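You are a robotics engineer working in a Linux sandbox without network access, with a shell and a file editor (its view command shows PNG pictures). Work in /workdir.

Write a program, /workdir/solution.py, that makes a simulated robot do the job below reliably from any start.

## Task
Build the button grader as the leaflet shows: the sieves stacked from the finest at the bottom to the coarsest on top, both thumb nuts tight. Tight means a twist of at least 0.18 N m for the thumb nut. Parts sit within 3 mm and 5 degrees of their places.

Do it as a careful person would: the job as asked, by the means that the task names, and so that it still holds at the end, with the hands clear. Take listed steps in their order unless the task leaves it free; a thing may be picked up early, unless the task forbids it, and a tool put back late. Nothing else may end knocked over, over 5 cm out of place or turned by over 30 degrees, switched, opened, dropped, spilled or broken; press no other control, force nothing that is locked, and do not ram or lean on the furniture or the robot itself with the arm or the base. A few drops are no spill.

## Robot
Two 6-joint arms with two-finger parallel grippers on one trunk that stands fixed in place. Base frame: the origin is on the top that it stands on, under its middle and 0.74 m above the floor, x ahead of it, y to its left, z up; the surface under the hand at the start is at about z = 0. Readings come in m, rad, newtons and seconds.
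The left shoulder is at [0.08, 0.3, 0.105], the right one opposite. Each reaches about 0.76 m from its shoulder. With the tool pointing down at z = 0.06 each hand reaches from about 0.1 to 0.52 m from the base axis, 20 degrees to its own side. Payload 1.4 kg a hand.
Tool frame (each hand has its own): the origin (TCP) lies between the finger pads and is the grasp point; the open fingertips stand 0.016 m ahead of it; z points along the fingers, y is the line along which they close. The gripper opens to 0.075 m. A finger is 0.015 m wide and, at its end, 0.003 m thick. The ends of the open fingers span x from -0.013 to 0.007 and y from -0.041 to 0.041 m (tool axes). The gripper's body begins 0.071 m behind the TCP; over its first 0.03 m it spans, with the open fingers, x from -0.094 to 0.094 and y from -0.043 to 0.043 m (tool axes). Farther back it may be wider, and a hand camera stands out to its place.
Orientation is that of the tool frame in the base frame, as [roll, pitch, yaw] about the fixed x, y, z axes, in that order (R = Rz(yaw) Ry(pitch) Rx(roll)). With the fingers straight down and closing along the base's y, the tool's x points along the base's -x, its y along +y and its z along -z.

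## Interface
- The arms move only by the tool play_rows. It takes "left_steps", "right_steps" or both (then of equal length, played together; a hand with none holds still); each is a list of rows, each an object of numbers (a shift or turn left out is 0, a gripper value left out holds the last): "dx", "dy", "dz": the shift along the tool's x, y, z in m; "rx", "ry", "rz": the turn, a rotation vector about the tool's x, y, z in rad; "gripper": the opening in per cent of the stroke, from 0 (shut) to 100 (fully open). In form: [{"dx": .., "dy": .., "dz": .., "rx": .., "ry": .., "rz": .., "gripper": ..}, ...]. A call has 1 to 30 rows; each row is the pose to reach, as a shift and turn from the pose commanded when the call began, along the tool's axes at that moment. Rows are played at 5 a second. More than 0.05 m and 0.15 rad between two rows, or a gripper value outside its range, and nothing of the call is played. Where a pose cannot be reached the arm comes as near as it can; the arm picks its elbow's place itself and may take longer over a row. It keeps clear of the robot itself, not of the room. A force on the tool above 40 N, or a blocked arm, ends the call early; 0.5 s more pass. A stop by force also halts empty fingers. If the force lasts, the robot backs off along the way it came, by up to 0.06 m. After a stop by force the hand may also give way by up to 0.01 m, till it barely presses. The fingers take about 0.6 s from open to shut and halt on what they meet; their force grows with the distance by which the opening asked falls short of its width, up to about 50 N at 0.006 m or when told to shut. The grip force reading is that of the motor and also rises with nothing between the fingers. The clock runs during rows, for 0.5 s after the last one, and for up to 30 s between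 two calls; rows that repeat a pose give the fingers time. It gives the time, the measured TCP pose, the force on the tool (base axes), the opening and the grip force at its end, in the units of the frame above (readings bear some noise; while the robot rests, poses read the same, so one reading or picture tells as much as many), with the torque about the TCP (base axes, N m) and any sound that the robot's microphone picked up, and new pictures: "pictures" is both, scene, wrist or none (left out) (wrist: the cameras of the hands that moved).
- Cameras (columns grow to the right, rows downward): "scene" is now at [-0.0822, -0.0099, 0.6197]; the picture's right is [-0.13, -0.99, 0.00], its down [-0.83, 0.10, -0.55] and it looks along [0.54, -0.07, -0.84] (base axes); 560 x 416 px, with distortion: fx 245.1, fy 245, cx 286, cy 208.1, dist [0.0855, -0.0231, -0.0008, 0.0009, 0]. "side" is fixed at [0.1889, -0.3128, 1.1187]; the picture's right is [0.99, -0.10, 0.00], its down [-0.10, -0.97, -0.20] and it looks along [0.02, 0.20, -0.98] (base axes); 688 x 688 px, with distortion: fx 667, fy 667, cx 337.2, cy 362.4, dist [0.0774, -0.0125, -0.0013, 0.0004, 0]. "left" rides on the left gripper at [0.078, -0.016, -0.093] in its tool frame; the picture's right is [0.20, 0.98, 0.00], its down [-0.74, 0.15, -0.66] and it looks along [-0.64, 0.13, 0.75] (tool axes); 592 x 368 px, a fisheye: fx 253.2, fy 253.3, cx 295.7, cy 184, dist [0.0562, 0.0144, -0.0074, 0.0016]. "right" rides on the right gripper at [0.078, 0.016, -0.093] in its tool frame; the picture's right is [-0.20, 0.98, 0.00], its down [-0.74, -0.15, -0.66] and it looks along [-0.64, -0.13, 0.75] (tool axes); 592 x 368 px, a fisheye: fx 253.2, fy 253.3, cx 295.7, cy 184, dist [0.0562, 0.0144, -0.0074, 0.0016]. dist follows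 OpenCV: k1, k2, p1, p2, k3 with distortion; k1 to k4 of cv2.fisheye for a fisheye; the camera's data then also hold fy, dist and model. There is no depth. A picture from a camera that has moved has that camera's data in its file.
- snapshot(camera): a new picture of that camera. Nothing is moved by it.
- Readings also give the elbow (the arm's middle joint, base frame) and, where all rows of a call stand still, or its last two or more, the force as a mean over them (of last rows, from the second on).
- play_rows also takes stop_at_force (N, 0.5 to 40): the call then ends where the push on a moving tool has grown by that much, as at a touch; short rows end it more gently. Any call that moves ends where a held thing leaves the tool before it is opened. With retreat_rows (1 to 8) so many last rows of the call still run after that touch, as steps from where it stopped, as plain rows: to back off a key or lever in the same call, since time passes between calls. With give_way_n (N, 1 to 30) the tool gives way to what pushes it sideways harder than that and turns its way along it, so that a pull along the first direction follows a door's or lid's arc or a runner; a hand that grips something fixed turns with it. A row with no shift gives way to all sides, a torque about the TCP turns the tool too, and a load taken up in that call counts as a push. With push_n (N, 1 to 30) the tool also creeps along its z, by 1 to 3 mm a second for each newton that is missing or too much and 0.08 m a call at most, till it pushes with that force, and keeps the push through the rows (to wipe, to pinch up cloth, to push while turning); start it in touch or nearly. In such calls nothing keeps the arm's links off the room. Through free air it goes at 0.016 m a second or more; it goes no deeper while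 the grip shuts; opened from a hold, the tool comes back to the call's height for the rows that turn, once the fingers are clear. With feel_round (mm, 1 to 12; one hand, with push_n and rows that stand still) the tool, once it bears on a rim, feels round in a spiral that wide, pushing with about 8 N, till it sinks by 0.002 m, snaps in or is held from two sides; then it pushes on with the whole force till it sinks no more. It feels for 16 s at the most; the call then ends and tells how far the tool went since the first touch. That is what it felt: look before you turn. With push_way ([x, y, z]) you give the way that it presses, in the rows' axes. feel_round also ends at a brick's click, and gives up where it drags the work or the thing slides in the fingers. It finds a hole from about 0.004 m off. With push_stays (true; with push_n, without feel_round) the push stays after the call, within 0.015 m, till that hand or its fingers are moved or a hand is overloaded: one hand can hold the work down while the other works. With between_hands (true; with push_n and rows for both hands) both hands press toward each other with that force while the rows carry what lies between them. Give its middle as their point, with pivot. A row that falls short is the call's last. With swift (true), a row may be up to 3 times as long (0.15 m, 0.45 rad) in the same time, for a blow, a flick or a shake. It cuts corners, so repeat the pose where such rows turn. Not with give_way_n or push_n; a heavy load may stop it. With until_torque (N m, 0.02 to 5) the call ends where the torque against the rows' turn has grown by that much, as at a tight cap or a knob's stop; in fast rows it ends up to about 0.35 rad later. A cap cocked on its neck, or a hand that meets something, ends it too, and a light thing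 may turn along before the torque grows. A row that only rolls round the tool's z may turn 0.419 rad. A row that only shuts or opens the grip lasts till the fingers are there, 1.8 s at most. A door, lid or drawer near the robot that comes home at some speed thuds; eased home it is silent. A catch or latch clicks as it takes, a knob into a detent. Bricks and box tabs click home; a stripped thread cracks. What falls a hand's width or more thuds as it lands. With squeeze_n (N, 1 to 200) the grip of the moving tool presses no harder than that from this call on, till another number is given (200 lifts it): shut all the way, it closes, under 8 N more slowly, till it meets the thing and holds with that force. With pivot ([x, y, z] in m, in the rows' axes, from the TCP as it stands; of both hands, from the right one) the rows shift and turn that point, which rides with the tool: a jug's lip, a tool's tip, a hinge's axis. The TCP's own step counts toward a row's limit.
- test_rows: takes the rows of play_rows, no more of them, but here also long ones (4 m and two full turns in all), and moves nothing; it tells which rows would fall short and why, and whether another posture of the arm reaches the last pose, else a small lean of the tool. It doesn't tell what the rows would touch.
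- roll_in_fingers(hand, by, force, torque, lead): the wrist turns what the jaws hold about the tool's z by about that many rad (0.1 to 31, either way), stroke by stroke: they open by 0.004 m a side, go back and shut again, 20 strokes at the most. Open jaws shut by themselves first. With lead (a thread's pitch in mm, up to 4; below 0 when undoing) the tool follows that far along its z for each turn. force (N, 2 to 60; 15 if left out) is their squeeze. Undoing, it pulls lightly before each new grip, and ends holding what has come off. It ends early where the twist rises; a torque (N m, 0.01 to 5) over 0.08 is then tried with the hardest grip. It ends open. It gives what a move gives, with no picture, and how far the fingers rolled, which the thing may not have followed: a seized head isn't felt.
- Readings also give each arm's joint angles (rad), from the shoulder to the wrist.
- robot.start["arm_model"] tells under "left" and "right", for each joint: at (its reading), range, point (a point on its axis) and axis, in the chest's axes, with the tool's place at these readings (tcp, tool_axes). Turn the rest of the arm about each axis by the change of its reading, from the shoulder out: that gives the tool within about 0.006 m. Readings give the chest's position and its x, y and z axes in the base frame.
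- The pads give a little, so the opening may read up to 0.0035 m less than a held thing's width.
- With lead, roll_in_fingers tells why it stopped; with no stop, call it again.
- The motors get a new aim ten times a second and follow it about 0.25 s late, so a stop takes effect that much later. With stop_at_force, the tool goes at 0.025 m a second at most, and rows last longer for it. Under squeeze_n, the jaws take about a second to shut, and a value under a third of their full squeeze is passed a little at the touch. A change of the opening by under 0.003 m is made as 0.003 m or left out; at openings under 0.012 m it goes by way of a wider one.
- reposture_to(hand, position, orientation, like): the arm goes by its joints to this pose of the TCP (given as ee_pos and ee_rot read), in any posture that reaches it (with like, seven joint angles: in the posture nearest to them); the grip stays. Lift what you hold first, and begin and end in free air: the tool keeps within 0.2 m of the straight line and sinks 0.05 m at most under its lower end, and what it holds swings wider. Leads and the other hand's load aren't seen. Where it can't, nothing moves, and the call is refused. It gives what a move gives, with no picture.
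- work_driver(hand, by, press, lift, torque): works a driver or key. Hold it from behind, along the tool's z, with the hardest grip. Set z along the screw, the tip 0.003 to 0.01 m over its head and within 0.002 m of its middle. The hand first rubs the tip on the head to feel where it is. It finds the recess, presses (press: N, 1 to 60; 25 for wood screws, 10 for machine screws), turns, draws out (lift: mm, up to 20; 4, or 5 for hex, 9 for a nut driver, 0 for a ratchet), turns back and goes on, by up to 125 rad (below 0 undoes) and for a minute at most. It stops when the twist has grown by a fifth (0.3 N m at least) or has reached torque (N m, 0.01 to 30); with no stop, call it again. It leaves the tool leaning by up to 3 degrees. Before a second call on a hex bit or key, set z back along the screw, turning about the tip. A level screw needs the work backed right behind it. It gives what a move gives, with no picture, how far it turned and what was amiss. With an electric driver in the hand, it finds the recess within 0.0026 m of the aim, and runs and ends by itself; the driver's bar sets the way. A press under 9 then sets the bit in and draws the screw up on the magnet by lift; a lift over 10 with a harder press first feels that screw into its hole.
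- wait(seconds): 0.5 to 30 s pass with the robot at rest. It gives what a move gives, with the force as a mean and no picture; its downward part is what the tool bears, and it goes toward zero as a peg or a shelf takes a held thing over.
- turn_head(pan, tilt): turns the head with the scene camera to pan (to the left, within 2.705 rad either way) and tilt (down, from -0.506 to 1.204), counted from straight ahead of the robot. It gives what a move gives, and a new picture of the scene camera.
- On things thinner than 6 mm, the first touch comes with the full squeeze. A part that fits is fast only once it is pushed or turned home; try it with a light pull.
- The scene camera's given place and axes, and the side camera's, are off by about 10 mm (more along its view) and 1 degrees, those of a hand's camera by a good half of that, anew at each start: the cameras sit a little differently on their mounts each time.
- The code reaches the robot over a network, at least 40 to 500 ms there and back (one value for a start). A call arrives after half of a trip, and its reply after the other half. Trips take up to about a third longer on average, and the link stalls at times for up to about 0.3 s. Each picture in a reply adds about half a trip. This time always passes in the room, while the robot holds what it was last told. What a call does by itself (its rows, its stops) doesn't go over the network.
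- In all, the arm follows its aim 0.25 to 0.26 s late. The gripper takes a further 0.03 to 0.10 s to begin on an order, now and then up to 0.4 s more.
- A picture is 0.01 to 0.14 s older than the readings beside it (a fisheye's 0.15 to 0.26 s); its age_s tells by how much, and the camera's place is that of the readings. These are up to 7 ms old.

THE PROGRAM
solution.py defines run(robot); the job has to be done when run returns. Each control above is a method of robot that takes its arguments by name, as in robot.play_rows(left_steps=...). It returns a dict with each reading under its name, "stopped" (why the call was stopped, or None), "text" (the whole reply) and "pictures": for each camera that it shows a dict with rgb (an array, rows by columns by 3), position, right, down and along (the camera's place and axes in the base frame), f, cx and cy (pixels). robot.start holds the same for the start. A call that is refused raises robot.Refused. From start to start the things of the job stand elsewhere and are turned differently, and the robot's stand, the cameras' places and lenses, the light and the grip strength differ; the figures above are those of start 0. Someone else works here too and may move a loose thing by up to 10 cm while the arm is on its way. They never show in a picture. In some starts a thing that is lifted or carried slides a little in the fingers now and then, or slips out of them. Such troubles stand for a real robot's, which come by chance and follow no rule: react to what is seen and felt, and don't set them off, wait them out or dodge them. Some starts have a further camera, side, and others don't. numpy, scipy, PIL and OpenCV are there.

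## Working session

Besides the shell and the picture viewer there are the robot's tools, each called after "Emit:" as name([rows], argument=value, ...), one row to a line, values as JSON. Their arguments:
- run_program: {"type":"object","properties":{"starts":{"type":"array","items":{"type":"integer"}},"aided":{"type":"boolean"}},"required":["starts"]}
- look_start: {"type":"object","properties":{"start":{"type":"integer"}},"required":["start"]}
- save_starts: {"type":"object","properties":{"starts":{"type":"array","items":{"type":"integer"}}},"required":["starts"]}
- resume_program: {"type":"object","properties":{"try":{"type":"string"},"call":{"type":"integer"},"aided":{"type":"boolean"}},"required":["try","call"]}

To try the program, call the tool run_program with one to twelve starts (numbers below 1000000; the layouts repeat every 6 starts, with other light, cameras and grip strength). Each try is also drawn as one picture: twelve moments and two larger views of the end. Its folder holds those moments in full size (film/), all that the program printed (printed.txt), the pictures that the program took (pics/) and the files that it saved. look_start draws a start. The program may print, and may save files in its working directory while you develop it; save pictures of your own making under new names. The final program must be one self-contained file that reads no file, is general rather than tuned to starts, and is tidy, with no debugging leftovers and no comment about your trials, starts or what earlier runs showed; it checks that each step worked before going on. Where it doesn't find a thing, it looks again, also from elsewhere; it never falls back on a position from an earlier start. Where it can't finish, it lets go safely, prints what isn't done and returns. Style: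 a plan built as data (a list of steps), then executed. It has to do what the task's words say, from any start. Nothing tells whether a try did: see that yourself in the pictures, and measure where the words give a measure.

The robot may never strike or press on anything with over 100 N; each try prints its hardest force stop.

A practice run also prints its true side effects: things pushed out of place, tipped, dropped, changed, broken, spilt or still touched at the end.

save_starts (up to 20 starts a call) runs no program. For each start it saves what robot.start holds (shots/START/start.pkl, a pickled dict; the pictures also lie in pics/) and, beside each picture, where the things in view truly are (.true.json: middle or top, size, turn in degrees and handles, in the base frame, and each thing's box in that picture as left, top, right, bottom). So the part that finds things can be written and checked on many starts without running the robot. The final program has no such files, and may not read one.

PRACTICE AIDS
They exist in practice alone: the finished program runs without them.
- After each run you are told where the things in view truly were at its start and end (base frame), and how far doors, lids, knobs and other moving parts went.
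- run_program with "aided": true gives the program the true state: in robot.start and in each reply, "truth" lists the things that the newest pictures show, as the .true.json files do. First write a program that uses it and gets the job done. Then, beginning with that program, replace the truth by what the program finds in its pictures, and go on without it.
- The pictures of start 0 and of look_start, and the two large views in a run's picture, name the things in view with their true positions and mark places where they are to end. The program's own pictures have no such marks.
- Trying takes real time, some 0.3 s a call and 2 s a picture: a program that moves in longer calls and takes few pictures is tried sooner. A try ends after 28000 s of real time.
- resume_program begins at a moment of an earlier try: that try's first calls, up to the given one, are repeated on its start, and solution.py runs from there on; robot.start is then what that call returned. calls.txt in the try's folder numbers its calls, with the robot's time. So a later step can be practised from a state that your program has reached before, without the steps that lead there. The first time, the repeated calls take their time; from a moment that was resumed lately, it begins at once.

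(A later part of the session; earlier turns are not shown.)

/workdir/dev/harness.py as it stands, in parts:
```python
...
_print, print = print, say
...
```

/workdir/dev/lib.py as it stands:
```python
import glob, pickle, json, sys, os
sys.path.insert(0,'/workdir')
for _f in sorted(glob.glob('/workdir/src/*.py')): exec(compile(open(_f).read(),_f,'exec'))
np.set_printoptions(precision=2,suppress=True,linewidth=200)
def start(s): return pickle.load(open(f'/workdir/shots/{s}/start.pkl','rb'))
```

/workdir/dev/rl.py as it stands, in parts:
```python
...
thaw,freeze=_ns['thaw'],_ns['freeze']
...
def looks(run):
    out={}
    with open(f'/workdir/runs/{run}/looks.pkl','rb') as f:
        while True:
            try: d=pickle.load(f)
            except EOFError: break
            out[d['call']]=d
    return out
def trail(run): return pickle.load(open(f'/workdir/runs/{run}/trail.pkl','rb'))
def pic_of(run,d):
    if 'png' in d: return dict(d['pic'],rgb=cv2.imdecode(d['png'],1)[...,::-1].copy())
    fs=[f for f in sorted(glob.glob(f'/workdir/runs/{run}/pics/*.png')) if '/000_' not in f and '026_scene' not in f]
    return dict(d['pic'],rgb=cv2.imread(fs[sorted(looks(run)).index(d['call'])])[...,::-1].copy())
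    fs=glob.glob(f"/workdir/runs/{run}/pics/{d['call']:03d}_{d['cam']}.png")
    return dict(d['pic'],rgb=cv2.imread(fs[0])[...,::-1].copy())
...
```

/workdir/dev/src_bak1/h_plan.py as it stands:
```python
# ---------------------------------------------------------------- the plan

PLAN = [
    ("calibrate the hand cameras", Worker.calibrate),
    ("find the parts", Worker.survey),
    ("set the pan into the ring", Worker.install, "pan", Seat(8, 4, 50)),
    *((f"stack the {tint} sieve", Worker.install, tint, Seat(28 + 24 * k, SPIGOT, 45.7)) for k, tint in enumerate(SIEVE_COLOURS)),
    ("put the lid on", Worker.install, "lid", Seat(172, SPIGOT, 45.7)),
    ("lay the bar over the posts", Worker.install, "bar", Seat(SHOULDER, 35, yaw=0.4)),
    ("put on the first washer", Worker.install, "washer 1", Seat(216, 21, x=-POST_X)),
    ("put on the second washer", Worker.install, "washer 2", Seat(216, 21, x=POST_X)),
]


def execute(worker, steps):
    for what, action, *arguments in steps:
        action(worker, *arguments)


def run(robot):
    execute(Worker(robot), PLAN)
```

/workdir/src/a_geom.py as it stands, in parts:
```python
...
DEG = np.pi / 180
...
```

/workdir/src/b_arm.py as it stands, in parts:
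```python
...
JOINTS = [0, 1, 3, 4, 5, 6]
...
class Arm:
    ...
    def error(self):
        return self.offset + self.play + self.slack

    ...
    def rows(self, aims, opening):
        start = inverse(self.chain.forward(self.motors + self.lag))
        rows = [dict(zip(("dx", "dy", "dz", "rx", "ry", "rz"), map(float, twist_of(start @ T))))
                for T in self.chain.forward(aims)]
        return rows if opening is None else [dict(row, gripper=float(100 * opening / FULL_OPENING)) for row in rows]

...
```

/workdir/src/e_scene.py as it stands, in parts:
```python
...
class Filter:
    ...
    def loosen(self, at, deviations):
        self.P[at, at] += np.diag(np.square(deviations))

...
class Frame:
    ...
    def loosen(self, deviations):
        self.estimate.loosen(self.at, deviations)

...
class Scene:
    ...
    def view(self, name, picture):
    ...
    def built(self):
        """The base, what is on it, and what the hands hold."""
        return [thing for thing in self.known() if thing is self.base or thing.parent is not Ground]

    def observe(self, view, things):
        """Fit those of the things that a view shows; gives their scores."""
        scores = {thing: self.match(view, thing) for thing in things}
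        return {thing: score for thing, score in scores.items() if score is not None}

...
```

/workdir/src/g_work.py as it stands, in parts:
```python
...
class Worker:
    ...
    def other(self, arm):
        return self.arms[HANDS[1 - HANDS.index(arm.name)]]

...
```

View /workdir/view/m.png

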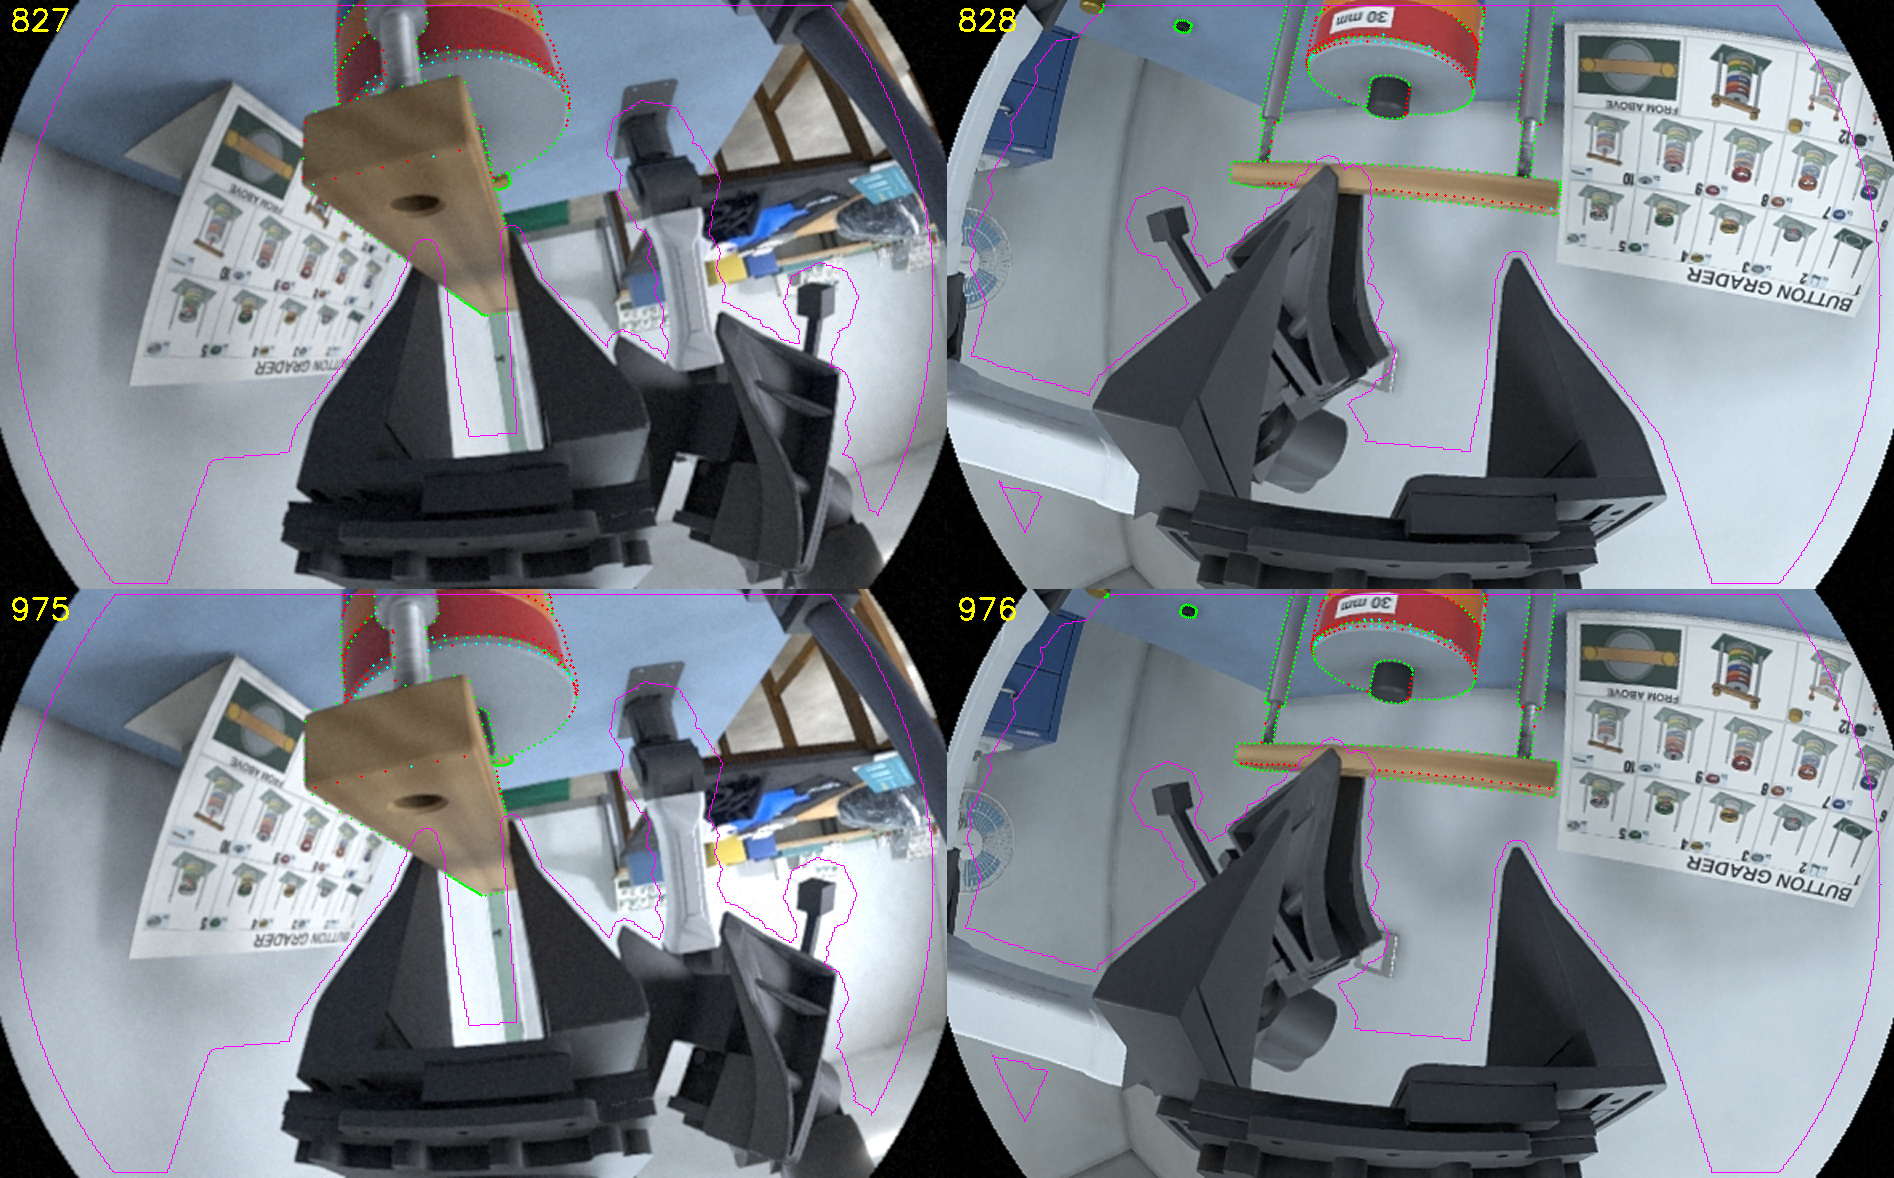

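```bash
cd /workdir && cat > dev/bl.py <<'EOF'
from rl import *
np.set_printoptions(precision=2,floatmode='fixed',suppress=True,linewidth=220)
run=sys.argv[1]; L=looks(run); TR=trail(run); hand=sys.argv[2]
segs=[tuple(map(int,s.split('-'))) for s in sys.argv[3:]]; data=[]
for a,b in segs:
    cs=[c for c in L if a<=c<=b and L[c]['cam']==hand]; w=thaw(L[cs[0]]['state']); arm=w.arms[hand]; rows=[]
    for c in cs:
        w2=thaw(L[c]['state']); a2=w2.arms[hand]
        arm.motors,arm.slack,arm.opening=a2.motors,a2.slack,a2.opening
        o=w.other(arm); o2=w2.other(a2); o.motors,o.slack=o2.motors,o2.slack
        w.scene.estimate.loosen(w.scene.hands[hand].play,np.full(6,0.35*DEG))
        for k in (c,c+1):
            if k in L: w.scene.observe(w.scene.view(L[k]['cam'],pic_of(run,L[k])),w.scene.built())
        at=w.scene.hands[hand].play
        rows.append((c,arm.motors.copy(),arm.error.copy(),arm.slack.copy()))
    for (c0,m0,e0,s0),(c1,m1,e1,s1) in zip(rows,rows[1:]):
        path=np.array([np.array(r[hand+'_joint angles'])[JOINTS] for c,n,kw,r in TR if c0<=c<=c1 and (hand+'_steps' in kw or c==c0)])
        data.append((np.diff(path,axis=0)/DEG,(e1-e0)/DEG,(s1-s0)/DEG))
        print(c1,'dm',(m1-m0)/DEG,'derr',(e1-e0)/DEG,'model',(s1-s0)/DEG)
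E=np.array([d[1] for d in data]); S=np.array([d[2] for d in data]); M=np.array([d[0].sum(0) for d in data])
print('std derr',E.std(0),'resid',(E-S).std(0),'gain',(E*S).sum(0)/((S*S).sum(0)+1e-9),'gain on dm',(E*M).sum(0)/(M*M).sum(0))
EOF
python3 dev/bl.py 021_start1 right 712-761 792-824 832-858 866-911 944-972
```

```text
Traceback (most recent call last):
  File "/workdir/dev/bl.py", line 17, in <module>
    path=np.array([np.array(r[hand+'_joint angles'])[JOINTS] for c,n,kw,r in TR if c0<=c<=c1 and (hand+'_steps' in kw or c==c0)])
                            ~^^^^^^^^^^^^^^^^^^^^^^
KeyError: 'right_joint angles'
```

```bash
cd /workdir && sed -i "s/if c0<=c<=c1 and (hand+'_steps' in kw or c==c0)/if c0-1<=c<=c1 and (hand+'_steps' in kw or c==c0-1)/" dev/bl.py && python3 dev/bl.py 021_start1 right 712-761 792-824 832-858 866-911 944-972
```

```text
719 dm [-0.34 -0.72 -0.05 -0.24  0.40 -0.29] derr [ 0.08 -0.24  0.12 -0.08 -0.02 -0.17] model [ 0.00  0.00  0.00 -0.26 -0.53 -0.35]
726 dm [-0.40 -0.00 -0.05  0.56 -1.00 -0.61] derr [ 0.06  0.03  0.03 -0.11  0.06  0.14] model [0.00 0.00 0.00 0.08 0.14 0.04]
732 dm [-0.42 -0.02  0.03  0.05 -0.95  0.26] derr [ 0.16 -0.09  0.07 -0.10  0.21  0.08] model [ 0.00  0.00  0.00  0.18  0.39 -0.08]
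739 dm [-0.13  0.06 -0.07  0.54  0.25 -0.79] derr [-0.06 -0.01  0.13 -0.14 -0.22  0.09] model [ 0.00  0.00  0.00 -0.26 -0.00  0.38]
746 dm [-0.09  0.01 -0.01 -0.29  0.24  0.78] derr [-0.09 -0.01 -0.09  0.23 -0.00 -0.18] model [ 0.00  0.00  0.00  0.00 -0.46 -0.36]
753 dm [ 0.07 -0.12  0.17 -0.49 -0.82 -0.02] derr [-0.02  0.06 -0.09  0.01  0.04 -0.01] model [-0.09  0.00  0.00  0.22  0.33 -0.04]
760 dm [-0.35  0.10 -0.16  1.10 -0.25 -0.70] derr [ 0.04 -0.01  0.05 -0.10  0.00  0.00] model [ 0.03  0.00  0.00 -0.22  0.09  0.31]
797 dm [ 0.18 -0.49  0.09 -0.02 -0.38 -0.80] derr [-0.24 -0.01 -0.09  0.15 -0.14 -0.23] model [-0.18  0.00  0.00 -0.03  0.00  0.01]
802 dm [-0.20  0.06 -0.12  0.00 -0.03  0.74] derr [ 0.14 -0.09  0.07 -0.09 -0.01  0.10] model [ 0.18  0.00  0.00 -0.23 -0.00 -0.38]
809 dm [ 0.00 -0.08  0.06 -0.47  0.06 -0.59] derr [ 0.09  0.02 -0.01  0.02  0.14 -0.17] model [-0.07  0.00  0.00  0.22  0.00  0.20]
816 dm [-0.68  0.04 -0.07  0.26 -0.88  0.45] derr [-0.04 -0.04  0.09 -0.06 -0.16  0.03] model [ 0.03  0.00  0.00  0.04 -0.11 -0.20]
823 dm [-0.09  0.37 -0.09  0.29 -0.61 -0.17] derr [ 0.00 -0.13  0.14 -0.17  0.16  0.03] model [-0.18  0.00  0.00 -0.01 -0.02 -0.02]
839 dm [-0.31 -0.25  0.09 -0.90 -1.43 -0.50] derr [ 0.30 -0.07  0.03  0.04  0.06 -0.11] model [0.29 0.00 0.00 0.15 0.13 0.18]
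846 dm [ 0.23 -0.06  0.02  0.19 -0.07  0.49] derr [-0.14  0.01 -0.06  0.09  0.11 -0.13] model [-0.21  0.00  0.00 -0.02  0.07 -0.24]
853 dm [-0.21 -0.08  0.02  0.10  0.14 -0.46] derr [ 0.21  0.05  0.00 -0.06 -0.01  0.14] model [0.21 0.00 0.00 0.02 0.12 0.35]
857 dm [ 0.20  0.13  0.01 -0.24  0.10  0.36] derr [-0.17 -0.12  0.03  0.05 -0.09 -0.24] model [-0.20  0.00  0.00  0.00 -0.10 -0.36]
873 dm [-0.38 -0.21 -0.12  0.60 -0.39 -0.49] derr [ 0.35 -0.01  0.01 -0.10  0.09  0.26] model [ 0.34  0.00  0.00 -0.13  0.00  0.25]
880 dm [ 0.15  0.28  0.01 -0.61 -0.49  0.06] derr [ 0.27 -0.25  0.16 -0.20  0.47 -0.08] model [-0.15  0.00  0.00  0.12  0.45 -0.06]
885 dm [ 0.21 -0.03  0.02 -0.07  0.74  0.15] derr [-0.46  0.14 -0.08  0.17 -0.37 -0.22] model [-0.19  0.00  0.00 -0.00 -0.42 -0.15]
890 dm [ 0.14 -0.01  0.01  0.01 -0.85  0.01] derr [ 0.32 -0.09 -0.01 -0.06  0.41  0.03] model [ 0.00  0.00  0.00 -0.05  0.53 -0.01]
896 dm [ 0.13 -0.30 -0.04 -0.02  1.40  0.02] derr [-0.39  0.13 -0.10  0.21 -0.47 -0.07] model [ 0.00  0.00  0.00  0.01 -0.56  0.08]
903 dm [-0.28  0.31  0.01  0.29 -1.13  0.24] derr [ 0.59 -0.25  0.13 -0.21  0.37  0.17] model [ 0.28  0.00  0.00 -0.10  0.50  0.04]
910 dm [ 0.01 -0.10  0.03 -0.52  1.10 -0.28] derr [-0.05  0.14 -0.10  0.10 -0.08 -0.08] model [ 0.04  0.00  0.00  0.10 -0.48 -0.12]
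948 dm [-0.17 -0.87 -0.03 -0.22  0.51  0.03] derr [ 0.01 -0.06 -0.03  0.01  0.04 -0.03] model [ 0.00  0.00  0.00 -0.02 -0.51 -0.03]
955 dm [-0.40 -0.05  0.16  0.12 -1.62 -0.06] derr [ 0.25 -0.06 -0.04 -0.02  0.41  0.03] model [-0.00  0.00  0.00  0.02  0.51 -0.07]
961 dm [-0.29  0.30  0.01  0.12 -0.09 -0.37] derr [ 0.15 -0.19  0.12 -0.17  0.06  0.11] model [ 0.00  0.00  0.00 -0.12  0.00  0.01]
966 dm [-0.05  0.06  0.01 -0.29 -0.05 -0.06] derr [ 0.00  0.02  0.08 -0.10  0.02  0.17] model [0.00 0.00 0.00 0.11 0.00 0.06]
971 dm [ 0.11 -0.08  0.08 -0.02 -0.06  0.09] derr [-0.21  0.07 -0.05  0.11 -0.02 -0.17] model [-0.11  0.00  0.00  0.02 -0.00 -0.09]
std derr [0.22 0.11 0.08 0.12 0.21 0.14] resid [0.17 0.11 0.08 0.15 0.21 0.19] gain [1.03 0.00 0.00 0.24 0.51 0.31] gain on dm [-0.39 -0.03 -0.11 -0.09 -0.19 -0.01]
```

```bash
cd /workdir && ls && wc -l src/*.py && cat build.sh && cat src/h_plan.py
```

```text
__pycache__
build.sh
dev
lg.sh
mont.py
pics
runs
shots
solution.py
src
start0
view
xb.sh
  138 src/a_geom.py
  269 src/b_arm.py
  148 src/c_shapes.py
  118 src/d_view.py
  439 src/e_scene.py
  156 src/f_space.py
  498 src/g_work.py
   45 src/h_plan.py
 1811 total
#!/bin/sh
# usage: build.sh            -> final solution
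#        build.sh "dict(...)" -> with the development harness
cd /workdir
cat src/*.py > solution.py
if [ -n "$1" ]; then printf '\nCONFIG = %s\n' "$1" >> solution.py; cat dev/harness.py $2 >> solution.py; fi
python3 -m py_compile solution.py
# ---------------------------------------------------------------- the plan

TRIES = 7
STUDS = {"left": POST_X, "right": -POST_X}
NUT_SEATS = {side: Seat(226, 8, sweep=60, x=x) for side, x in STUDS.items()}
PLAN = [
    *((f"calibrate the {side} camera", Worker.calibrate, side) for side in HANDS),
    ("find the parts", Worker.survey),
    ("set the pan into the ring", Worker.install, "pan", Seat(8.7, 4), Worker.nest),
    *((f"stack the {tint} sieve", Worker.install, tint, Seat(28.7 + 24 * k, SPIGOT, 45.7, 5), Worker.nest)
      for k, tint in enumerate(SIEVE_COLOURS)),
    ("put the lid on", Worker.install, "lid", Seat(172.7, SPIGOT, 45.7, 5), Worker.nest),
    ("put the bar over the studs", Worker.install, "bar", Seat(SHOULDER, STUD_TOP - SHOULDER), Worker.slip_on),
    *((f"put the {side} washer on", Worker.install, f"{side} washer", Seat(216, STUD_TOP - 216, x=x), Worker.slip_on)
      for side, x in STUDS.items()),
    *((f"start the {side} nut", Worker.install, f"{side} nut", seat, Worker.start_nut) for side, seat in NUT_SEATS.items()),
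    *((f"tighten the {side} nut", Worker.tighten, f"{side} nut", seat) for side, seat in NUT_SEATS.items()),
    ("take the hands clear", Worker.retire),
]


def attempt(worker, what, action, *arguments):
    """Carry out one step, with fresh tries where it goes wrong; tells whether it is done."""
    for worker.failures in range(TRIES):
        try:
            if worker.failures:
                worker.recover()
            action(worker, *arguments)
            return True
        except (Trouble, worker.robot.Refused) as trouble:
            print(f"Trying to {what}: {trouble}.")
    return False


def execute(worker, plan):
    for done, step in enumerate(plan):
        if not attempt(worker, *step):
            attempt(worker, "let go safely", Worker.retire)
            print("Not done: " + "; ".join(what for what, *_ in plan[done:]) + ".")
            return
    print("The grader is built.")


def run(robot):
    execute(Worker(robot), PLAN)
```

```bash
cd /workdir && cat src/g_work.py | head -420
```

```text
# ---------------------------------------------------------------- the work

PAD = np.array([-0.5, 0.0, 12.0]) * MM
HOVER = 60 * MM
PITCH = 1.25 * MM
TIGHT = 0.3


class Hold:
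    """How a kind of part is gripped: where, how wide open, how hard, and what the opening then reads; in mm and N."""

    def __init__(self, height, opening, width, squeeze=200, rim=0.0, along=(0,)):
        self.opening, self.width, self.squeeze = opening * MM, np.array(width) * MM, squeeze
        self.spots = [np.array([x, y, height]) * MM for x in along for y in {rim, -rim}]
        self.centred = not rim

    def grips(self):
        return [(tilt, tool_pose(spot, 0.0, tilt) @ pose(-PAD)) for spot in self.spots for tilt in np.arange(15, 51, 5) * DEG]

    def fits(self, opening):
        return self.width[0] < opening < self.width[1]


HOLDS = {PAN: Hold(15, 24, (1.5, 9), rim=48.5), LID: Hold(18, 46, (19, 28)), BAR: Hold(8.5, 50, (23, 31), along=(0, -20, -40)),
         WASHER: Hold(7.5, 44, (17, 26), squeeze=8), NUT: Hold(9.5, 52, (27, 35)),
         **{shape: Hold(19, 24, (1.5, 9), rim=48.5) for shape in SIEVES.values()}}


class Seat:
    """Where a part belongs on the base and how it goes in; in mm and degrees.

    It slides in by depth. Its edge that leads lies so far from its middle; it leans toward that edge.
    A part that is screwed on is first turned by sweep."""

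    def __init__(self, height, depth, edge=0.0, lean=0.0, sweep=0.0, x=0.0):
        self.local = flat(x * MM, 0.0, height * MM)
        self.depth, self.edge, self.lean, self.sweep = depth, edge * MM, lean * DEG, sweep * DEG

    def at(self, yaw, height=0.0, way=np.zeros(3)):
        """The part with its leading edge, which lies the given way, at a height in mm."""
        edge, lean = self.edge * way, turn(self.lean * np.cross(UP, way))
        return self.local @ pose(edge + height * MM * UP, lean) @ flat(*-edge, yaw)

    def stages(self, yaw, way):
        return [self.at(yaw, self.depth + 25, way), self.at(yaw - self.sweep / 2, self.depth / 2, way), self.at(yaw - self.sweep)]


class Worker:
    def __init__(self, robot):
        self.robot, self.body = robot, Body(robot)
        self.arms = self.body.arms
        self.scene = Scene(self.arms)
        self.space = Space(self.scene)
        self.things, self.base = self.scene.things, self.scene.base
        self.body.on_move = self.scene.moved
        self.homes = {}
        self.failures = 0

    # ---- moving

    def other(self, arm):
        return self.arms[HANDS[1 - HANDS.index(arm.name)]]

    def go(self, arm, target, opening=None):
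        goal, room = arm.reach(target)
        if room < -2 * DEG:
            raise Trouble(f"the {arm.name} hand cannot reach that far")
        path = self.space.route(arm, goal, max(arm.opening, opening or 0.0))
        self.body.follow(arm, path, 0.7 if arm.held else 1.0, opening)
        if self.body.stopped:
            raise Trouble(f"the {arm.name} arm was stopped: {self.body.stopped}")

    def park(self, arm):
        if np.abs(arm.joints - arm.rest).max() > 5 * DEG:
            self.go(arm, arm.chain.forward(arm.rest))

    def rise(self, arm, by):
        self.body.line(arm, raised(arm.tool, by))

    def vantage(self, arm, point, distance, across=None, tilts=(-10, 0, 10, 20, 30, 40)):
        """A tool pose from which the hand's camera has a point in the open part of its picture, or None.

        If a heading is given, the view runs across it as far as it can."""
        natural = np.arctan2(*(point[:2] - arm.chain.foot)[::-1])
        sight = arm.mount[:3, 3] + distance * np.array([-np.sin(24 * DEG), 0, np.cos(24 * DEG)])
        tilt, turned = np.array(list(itertools.product(tilts, range(-75, 76, 15)))).T * DEG
        poses = [tool_pose(point, natural + a, b) @ pose(-sight) for a, b in zip(turned, tilt)]
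        merit = self.space.merit(arm, poses, FULL_OPENING)
        liking = merit - 0.8 * np.abs(tilt - tilt[0]) - (0.6 * np.abs(turned) if across is None else np.abs(np.cos(natural + turned - across)))
        best = np.argmax(np.where(merit > 1.4, liking, -np.inf))
        return poses[best] if merit[best] > 1.4 else None

    # ---- looking

    def snap(self, name):
        return self.body.take(self.robot.snapshot(camera=name))["pictures"][name]

    def look(self, *names, things=None, search=False):
        """Update the things, or everything, from new pictures; gives each thing's best score."""
        self.body.take(self.robot.wait(seconds=0.5))
        self.scene.drift()
        scores = {}
        for name in names:
            view = self.scene.view(name, self.snap(name))
            if search:
                self.scene.balance(view)
            for thing, score in (self.scene.observe(view, things) if things else self.scene.inspect(view, search)).items():
                scores[thing] = max(score, scores.get(thing, 0.0))
        return scores

    def calibrate(self, name):
        arm = self.arms[name]
        self.body.line(arm, tool_pose(np.r_[arm.chain.foot + (0.3, 0), 0.3], 0.0, 45 * DEG), 1.0)
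        for heading in (0.0, -0.3, 0.3, 0.6):
            self.go(arm, tool_pose(np.r_[arm.chain.foot + (0.34, 0), 0.36], heading * arm.side, 85 * DEG))
            supports = []
            for opening in (FULL_OPENING, 0.04):
                self.body.grip(arm, opening)
                self.body.take(self.robot.wait(seconds=0.5))
                supports.append(self.scene.calibrate(name, self.snap(name)))
            self.note("fingers", *supports)
            if min(supports) > 0.8:
                return
        raise Trouble(f"the {name} camera does not show its fingers clearly")

    def tour(self):
        """Visit places all over the table with the hand cameras, and yield after each look."""
        for reach, bearings, distance in ((0.3, (-50, 0, 45), 0.26), (0.17, (-60, 30), 0.22), (0.42, (-35, 0, 30), 0.22),
                                          (0.28, (-80, -25, 20, 75), 0.2)):
            for bearing, arm in itertools.product(bearings, self.arms.values()):
                if bearing < -30 and self.other(arm).tool[1, 3] * arm.side > -0.25:
                    self.park(self.other(arm))
                a = bearing * arm.side * DEG
                target = self.vantage(arm, np.r_[arm.chain.foot + reach * np.array([np.cos(a), np.sin(a)]), 0.0], distance)
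                if target is not None and not arm.held:
                    self.go(arm, target, FULL_OPENING)
                    self.look(arm.name, search=True)
                    yield

    def survey(self):
        self.body.take(self.robot.turn_head(pan=0.0, tilt=1.0))
        self.look("scene", search=True)
        if not self.base.known:
            raise Trouble("the base is not in view")
        for count, _ in enumerate(self.tour()):
            if count >= 5 and all(thing.known for thing in self.things.values()):
                break
        self.scene.sort_pairs()

    def find(self, thing):
        if not thing.known:
            self.look("scene", search=True)
        if not thing.known and not any(thing.known for _ in self.tour()):
            raise Trouble(f"the {thing.name} is nowhere to be seen")

    def watch(self, arm, *names):
        """Look at the held part, which may have slid in the fingers, and at what is built."""
        thing = arm.held
        for doubt in (0.5, 3.0, 8.0):
            if not HOLDS[thing.shape].fits(arm.opening):
                break
            thing.loosen(spread(doubt, doubt, doubt, doubt / 4 * bool(thing.shape.period)))
            if self.look(arm.name, *names, things=self.scene.built()).get(thing, 0.0) > FOUND:
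                return
        raise Trouble(f"the {thing.name} is no longer seen in the fingers")

    def witness(self, arm, point):
        """Bring the other hand's camera to see a point of the base from the side; gives the cameras that then help."""
        helper = self.other(arm)
        for distance in (0.2, 0.24, 0.29):
            target = self.vantage(helper, apply(self.base.pose, point), distance, heading_of(arm.tool), (45, 35, 55, 25, 65))
            if target is not None:
                self.go(helper, target, FULL_OPENING)
                return [helper.name]
        return ["scene"]

    # ---- taking

    def best_turn(self, arm, thing, poses_at, outmost):
        """The merit and the best turn of a part's axes, given the tool poses needed for each turn."""
        yaws = np.arange(0, 2 * np.pi, thing.shape.period or 15 * DEG)
        poses = np.array([poses_at(yaw) for yaw in yaws])
        T = poses[:, poses.shape[1] // 2]
        turned = wrap(heading_of(T) - np.arctan2(*(T[:, :2, 3] - arm.chain.foot).T[::-1]))
        merit, some = np.full(len(yaws), -9.0), np.abs(turned) < 110 * DEG
        found = self.space.merit(arm, poses[some].reshape(-1, 4, 4), HOLDS[thing.shape].opening, thing, True, outmost)
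        found = found.reshape(some.sum(), poses.shape[1]).min(1)
        merit[some] = np.where(found > 0, found - 0.15 * np.abs(turned[some]), -9.0)
        merit += 0.05 * self.failures * self.space.random.normal(size=len(yaws))
        return merit.max(), yaws[merit.argmax()]

    def choose(self, thing, seat):
        """The best arm and grip, and the turns of the part's axes where it is taken and where it is put."""
        best, lying, base, way = (0.0, None), thing.pose, self.base.pose, self.inward(seat)
        outmost = max(LEAFLET_SIDE, apply(lying, thing.shape.corners)[:, 0].max() + 0.01)
        for arm in self.arms.values():
            for tilt, grip in HOLDS[thing.shape].grips():
                take, first = self.best_turn(arm, thing, lambda yaw: [
                    raised(lying @ flat(0, 0, 0, yaw) @ grip, lift) for lift in (0.0, HOVER)], outmost)
                put, last = self.best_turn(arm, thing, lambda yaw: [
                    base @ stage @ grip for stage in seat.stages(yaw, way)], outmost)
                worth = take + 1.5 * put - 0.5 * abs(tilt - 27 * DEG) - 4 * abs(grip[0, 3]) + 2 * arm.side * lying[1, 3]
                best = max(best, (worth, (arm, grip, first, last)), key=lambda b: b[0])
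        if best[1] is None:
            raise Trouble(f"no hand can bring the {thing.name} to its place")
        self.note("chose", best[0], best[1][0].name, lean_of(best[1][1]) / DEG, twist_of(pose(best[1][1][:3, 3])))
        return best[1]

    def confirm(self, arm, thing):
        """See that a part still lies where the hand is bound for."""
        before = thing.pose
        thing.loosen(spread(1.0, 0, 0, 0.5 * bool(thing.shape.period)))
        if self.look(arm.name).get(thing, 0.0) < FOUND:
            self.scene.lose(thing)
        if not thing.known or norm(thing.pose[:3, 3] - before[:3, 3]) > 0.02:
            raise Trouble(f"the {thing.name} is no longer where it was")

    def pick(self, thing, seat):
        """Take a part; gives the arm, and the turn at which the part is to be put."""
        hold = HOLDS[thing.shape]
        self.find(self.base)
        self.find(thing)
        arm, grip, yaw, final = self.choose(thing, seat)
        thing.hang_on(thing.parent, yaw)
        self.park(self.other(arm))
        self.go(arm, raised(thing.pose @ grip, HOVER), hold.opening)
        self.confirm(arm, thing)
        self.body.line(arm, raised(thing.pose @ grip, thing.shape.height - apply(grip, PAD)[2] + 14 * MM))
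        self.confirm(arm, thing)
        self.body.line(arm, thing.pose @ grip)
        self.confirm(arm, thing)
        self.body.settle(arm, thing.pose @ grip, spread(1.0, 1.0, 1.2, 1.5), point=PAD)
        self.body.grip(arm, 0.0, hold.squeeze)
        if not hold.fits(arm.opening):
            self.body.grip(arm, hold.opening)
            raise Trouble(f"the fingers missed the {thing.name}")
        if thing.parent is Ground:
            self.homes[thing] = flat(*thing.pose[:2, 3], 0.0, yaw_of(thing.pose))
        arm.held = thing
        thing.hang_on(self.scene.hands[arm.name])
        thing.loosen(spread(2.0, 0.7, 2.0, 1.5) if hold.centred else spread(4.0, 2.0, 2.5, 0.0))
        if hold.centred:
            square = inverse(grip)[:3, :3]
            lean = turn_of(square.T @ thing.local[:3, :3])[1]
            thing.expect(pose(thing.local[:3, 3] * (1, 0, 1), square @ turn((0, lean, 0))), np.array([1, 0.4 * MM, 1, 0.5 * DEG, 1, 0.3 * DEG]))
        self.rise(arm, HOVER)
        self.watch(arm)
        return arm, final

    # ---- placing

    def astray(self, seat):
        """How far the part that a seat rests on lies from the base's axis."""
        lower = [thing.local[:3, 3] for thing in self.scene.known()
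                 if thing.parent is self.base and thing.local[2, 3] < seat.local[2, 3] - 12 * MM]
        return max(lower, key=lambda p: p[2], default=np.zeros(3)) * (1, 1, 0)

    def inward(self, seat):
        """The way in which a part's play in its seat takes it toward the base's axis."""
        return unit((0, 0.2 * MM, 0) - self.astray(seat))

    def line_up(self, arm, goal, point, within, *names):
        """Look and nudge by turns, till the held part rests at its goal; the point of it counts most."""
        for rounds_left in range(7, -1, -1):
            self.watch(arm, *names)
            target, spot = goal() @ inverse(arm.held.local), apply(arm.held.local, point)
            miss = arm.miss(target, spot)[0]
            self.note("hover", miss)
            if close(miss, within * (1 if rounds_left > 2 else 1.6)):
                return
            self.body.settle(arm, target, 0.7 * within, 4, spot)
        raise Trouble(f"the {arm.held.name} cannot be lined up with its place")

    def fetch(self, arm, goal):
        """Bring the held part by a clear way to a pose, and see that it is still held."""
        self.go(arm, goal @ inverse(arm.held.local))
        self.watch(arm)

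    def carry(self, arm, goal, speed=0.3, **options):
        """Move the held part straight to a pose."""
        self.body.line(arm, goal @ inverse(arm.held.local), speed, **options)

    def sink(self, arm, depth):
        self.body.follow(arm, [arm.sunk(depth)], 0.1, free=False)

    def height_in(self, thing, seat):
        return (inverse(self.base.pose @ seat.local) @ thing.pose)[2, 3]

    def let_go(self, arm, opening):
        thing = arm.held
        self.body.grip(arm, opening)
        arm.held = None
        thing.hang_on(self.base)

    def sits(self, thing, place, *names):
        """See whether a part that has been let go lies level and low in its place."""
        place = place @ flat(0, 0, 0, yaw_of(thing.local))
        thing.put(self.base, place, spread(2.5, 2.5, 2.5, 1.0 * bool(thing.shape.period)))
        self.base.loosen(spread(0.7, 0.0, 0.0, 0.3))
        score = self.look(*names, things=self.scene.built()).get(thing, 0.0)
        off = thing.local[:3, 3] - place[:3, 3]
        proud = off[2] + min(thing.shape.radius, 0.05) * lean_of(thing.local)
        self.note("sits", off / MM, lean_of(thing.local) / DEG, proud / MM, score)
        if score < FOUND:
            self.scene.lose(thing)
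            raise Trouble(f"the {thing.name} is not seen in its place")
        if proud > 2.5 * MM or norm(off[:2]) > (2.6 + self.failures) * MM:
            return False
        thing.expect(shifted(place, off * (1, 1, 0)), spread(5.0, 0.1, 0.1, 5.0))
        return True

    def leave(self, arm, seat, *names):
        """Let go of a part in its seat, see that it sits there, and lift the hand clear."""
        thing = arm.held
        self.let_go(arm, min(arm.opening + 8 * MM, HOLDS[thing.shape].opening))
        seated = self.sits(thing, seat.local, arm.name, *names)
        self.body.grip(arm, HOLDS[thing.shape].opening - 4 * MM)
        self.rise(arm, 30 * MM)
        if not seated:
            raise Trouble(f"the {thing.name} does not sit right")

    def nest(self, arm, yaw, seat):
        """Set the held part in low edge first, draw it against the wall there, and let the far edge drop in."""
        way, play = self.inward(seat), 1.6 * MM * bool(seat.lean)
        edge = turn((0, 0, -yaw)) @ (seat.edge * way)

        def goal(height, drawn):
            return self.base.pose @ shifted(seat.at(yaw, height, way), self.astray(seat) + drawn * way)

        self.fetch(arm, goal(seat.depth + 25, 0.0))
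        self.carry(arm, goal(seat.depth + 4, -play))
        self.line_up(arm, lambda: goal(seat.depth + 4, -play), edge, spread(1.2, 2.0, 1.5, 4.0))
        self.sink(arm, self.height_in(arm.held, seat) - seat.edge * np.sin(seat.lean) - 1 * MM)
        self.note("down", miss_of(arm.held.pose, goal(1.0, -play), edge))
        drawn = goal(0.5, max(play, -self.astray(seat) @ way))
        self.body.settle(arm, drawn @ inverse(arm.held.local), spread(0.8, 1.5, 2.0, 4.0), 5, apply(arm.held.local, edge))
        self.note("drawn", miss_of(arm.held.pose, drawn, edge))
        self.leave(arm, seat)

    def slip_on(self, arm, yaw, seat):
        """Line the held part's holes up with the studs, try them, and slide it down."""
        thing = arm.held
        self.fetch(arm, self.base.pose @ seat.at(yaw, seat.depth + 25))
        cameras = self.witness(arm, seat.at(yaw, seat.depth)[:3, 3])
        for aside in np.vstack([np.zeros((2, 3)), circle(0.9 * MM, 0.0, 5)[[0, 2, 4, 1, 3]]]):
            def goal():
                return arm.lifted(self.base.pose @ shifted(seat.at(yaw, seat.depth), aside), 3.5 * MM)

            self.carry(arm, goal())
            self.line_up(arm, goal, np.zeros(3), spread(0.5, 1.8, 1.5, 0.35 if thing.shape.period else 6.0), *cameras)
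            self.sink(arm, self.height_in(thing, seat) - (seat.depth - 6) * MM)
            self.watch(arm, *cameras)
            highest = apply(inverse(self.base.pose @ seat.local) @ thing.pose, thing.shape.corners * (1, 1, 0))[:, 2].max()
            self.note("tried", highest / MM - seat.depth, arm.lag / DEG)
            if highest < (seat.depth - 1.8) * MM:
                self.carry(arm, self.base.pose @ seat.at(yaw, -1.0), 0.15, free=False)
                return self.leave(arm, seat, *cameras)
            self.rise(arm, 5 * MM)
        raise Trouble(f"the {thing.name} does not go over its stud")

    def start_nut(self, arm, yaw, seat):
        """Press the held nut on its stud and turn it till the thread has caught."""
        nut, cameras = arm.held, []

        def goal():
            return arm.lifted(self.base.pose @ seat.at(yaw, seat.depth + 3), 3.5 * MM)

        self.fetch(arm, self.base.pose @ seat.at(yaw, seat.depth + 25))
        for _ in range(4):
            self.carry(arm, goal())
            self.line_up(arm, goal, np.zeros(3), spread(0.8, 1.8, 1.5, 8.0), *cameras)
            self.sink(arm, self.height_in(nut, seat) - (seat.depth + 1) * MM)
            self.twirl(arm, nut, seat.sweep, 0.6, press=4 * MM)
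            self.watch(arm, *cameras)
            self.note("started", self.height_in(nut, seat) / MM, lean_of(nut.pose) / DEG)
            if self.height_in(nut, seat) < (seat.depth + 1.5) * MM:
                self.let_go(arm, HOLDS[NUT].opening)
                if not self.sits(nut, seat.at(0.0, seat.depth), arm.name):
                    raise Trouble(f"the {nut.name} does not sit on its thread")
                return self.rise(arm, 25 * MM)
            self.twirl(arm, nut, -seat.sweep, 0.8)
            self.rise(arm, 8 * MM)
            cameras = cameras or self.witness(arm, seat.at(yaw, seat.depth)[:3, 3])
        raise Trouble(f"the {nut.name} does not catch its thread")

    # ---- screwing

    def twirl(self, arm, nut, angle, speed, press=0.0, **options):
        """Turn the tool clockwise about a nut's axis."""
        start = raised(arm.tool, -press)
        angles = np.linspace(0, -angle, int(2 + abs(angle) / 0.1))
        self.body.trace(arm, [about(nut.pose[:3, 3], a) @ start for a in angles], speed, free=False, **options)

    def widest_stroke(self, nut, seat):
        """The arm, its grip, and the first and last heading of the widest clear turn about a nut in its seat."""
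        best, hold, spot = (0.0, None), HOLDS[NUT], (self.base.pose @ seat.local)[:3, 3]
        for arm in self.arms.values():
            headings = np.arctan2(*(spot[:2] - arm.chain.foot)[::-1]) + np.arange(65, -66, -5) * DEG
            for tilt, grip in hold.grips():
                poses = [raised(flat(*spot, heading) @ grip, lift) for heading in headings for lift in (0.0, seat.depth * MM)]
                clear = self.space.merit(arm, poses, hold.opening, nut, True).reshape(-1, 2).min(1) > 1.3
                for first, last in np.flatnonzero(np.diff(np.r_[0, clear, 0])).reshape(-1, 2):
                    worth = headings[first] - headings[last - 1] - 1.2 * abs(tilt - 30 * DEG) - norm(spot[:2] - arm.chain.foot)
                    best = max(best, (worth + 0.6, (arm, grip, headings[first], headings[last - 1])), key=lambda b: b[0])
        if best[1] is None:
            raise Trouble(f"no hand can turn the {nut.name}")
        self.note("stroke", best[1][0].name, 180 - lean_of(best[1][1]) / DEG, best[1][2] / DEG, best[1][3] / DEG)
        return best[1]

    def tighten(self, name, seat):
        """Turn a nut down stroke by stroke, till it twice in a row withstands the torque at its seat."""
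        nut, hold = self.things[name], HOLDS[NUT]
        arm, grip, first, last = self.widest_stroke(nut, seat)

        def grasp(heading):
            return flat(*nut.pose[:3, 3], heading) @ grip

        self.park(self.other(arm))
        self.go(arm, raised(grasp(last), 25 * MM), hold.opening)
        self.track(arm, nut, seat)
```

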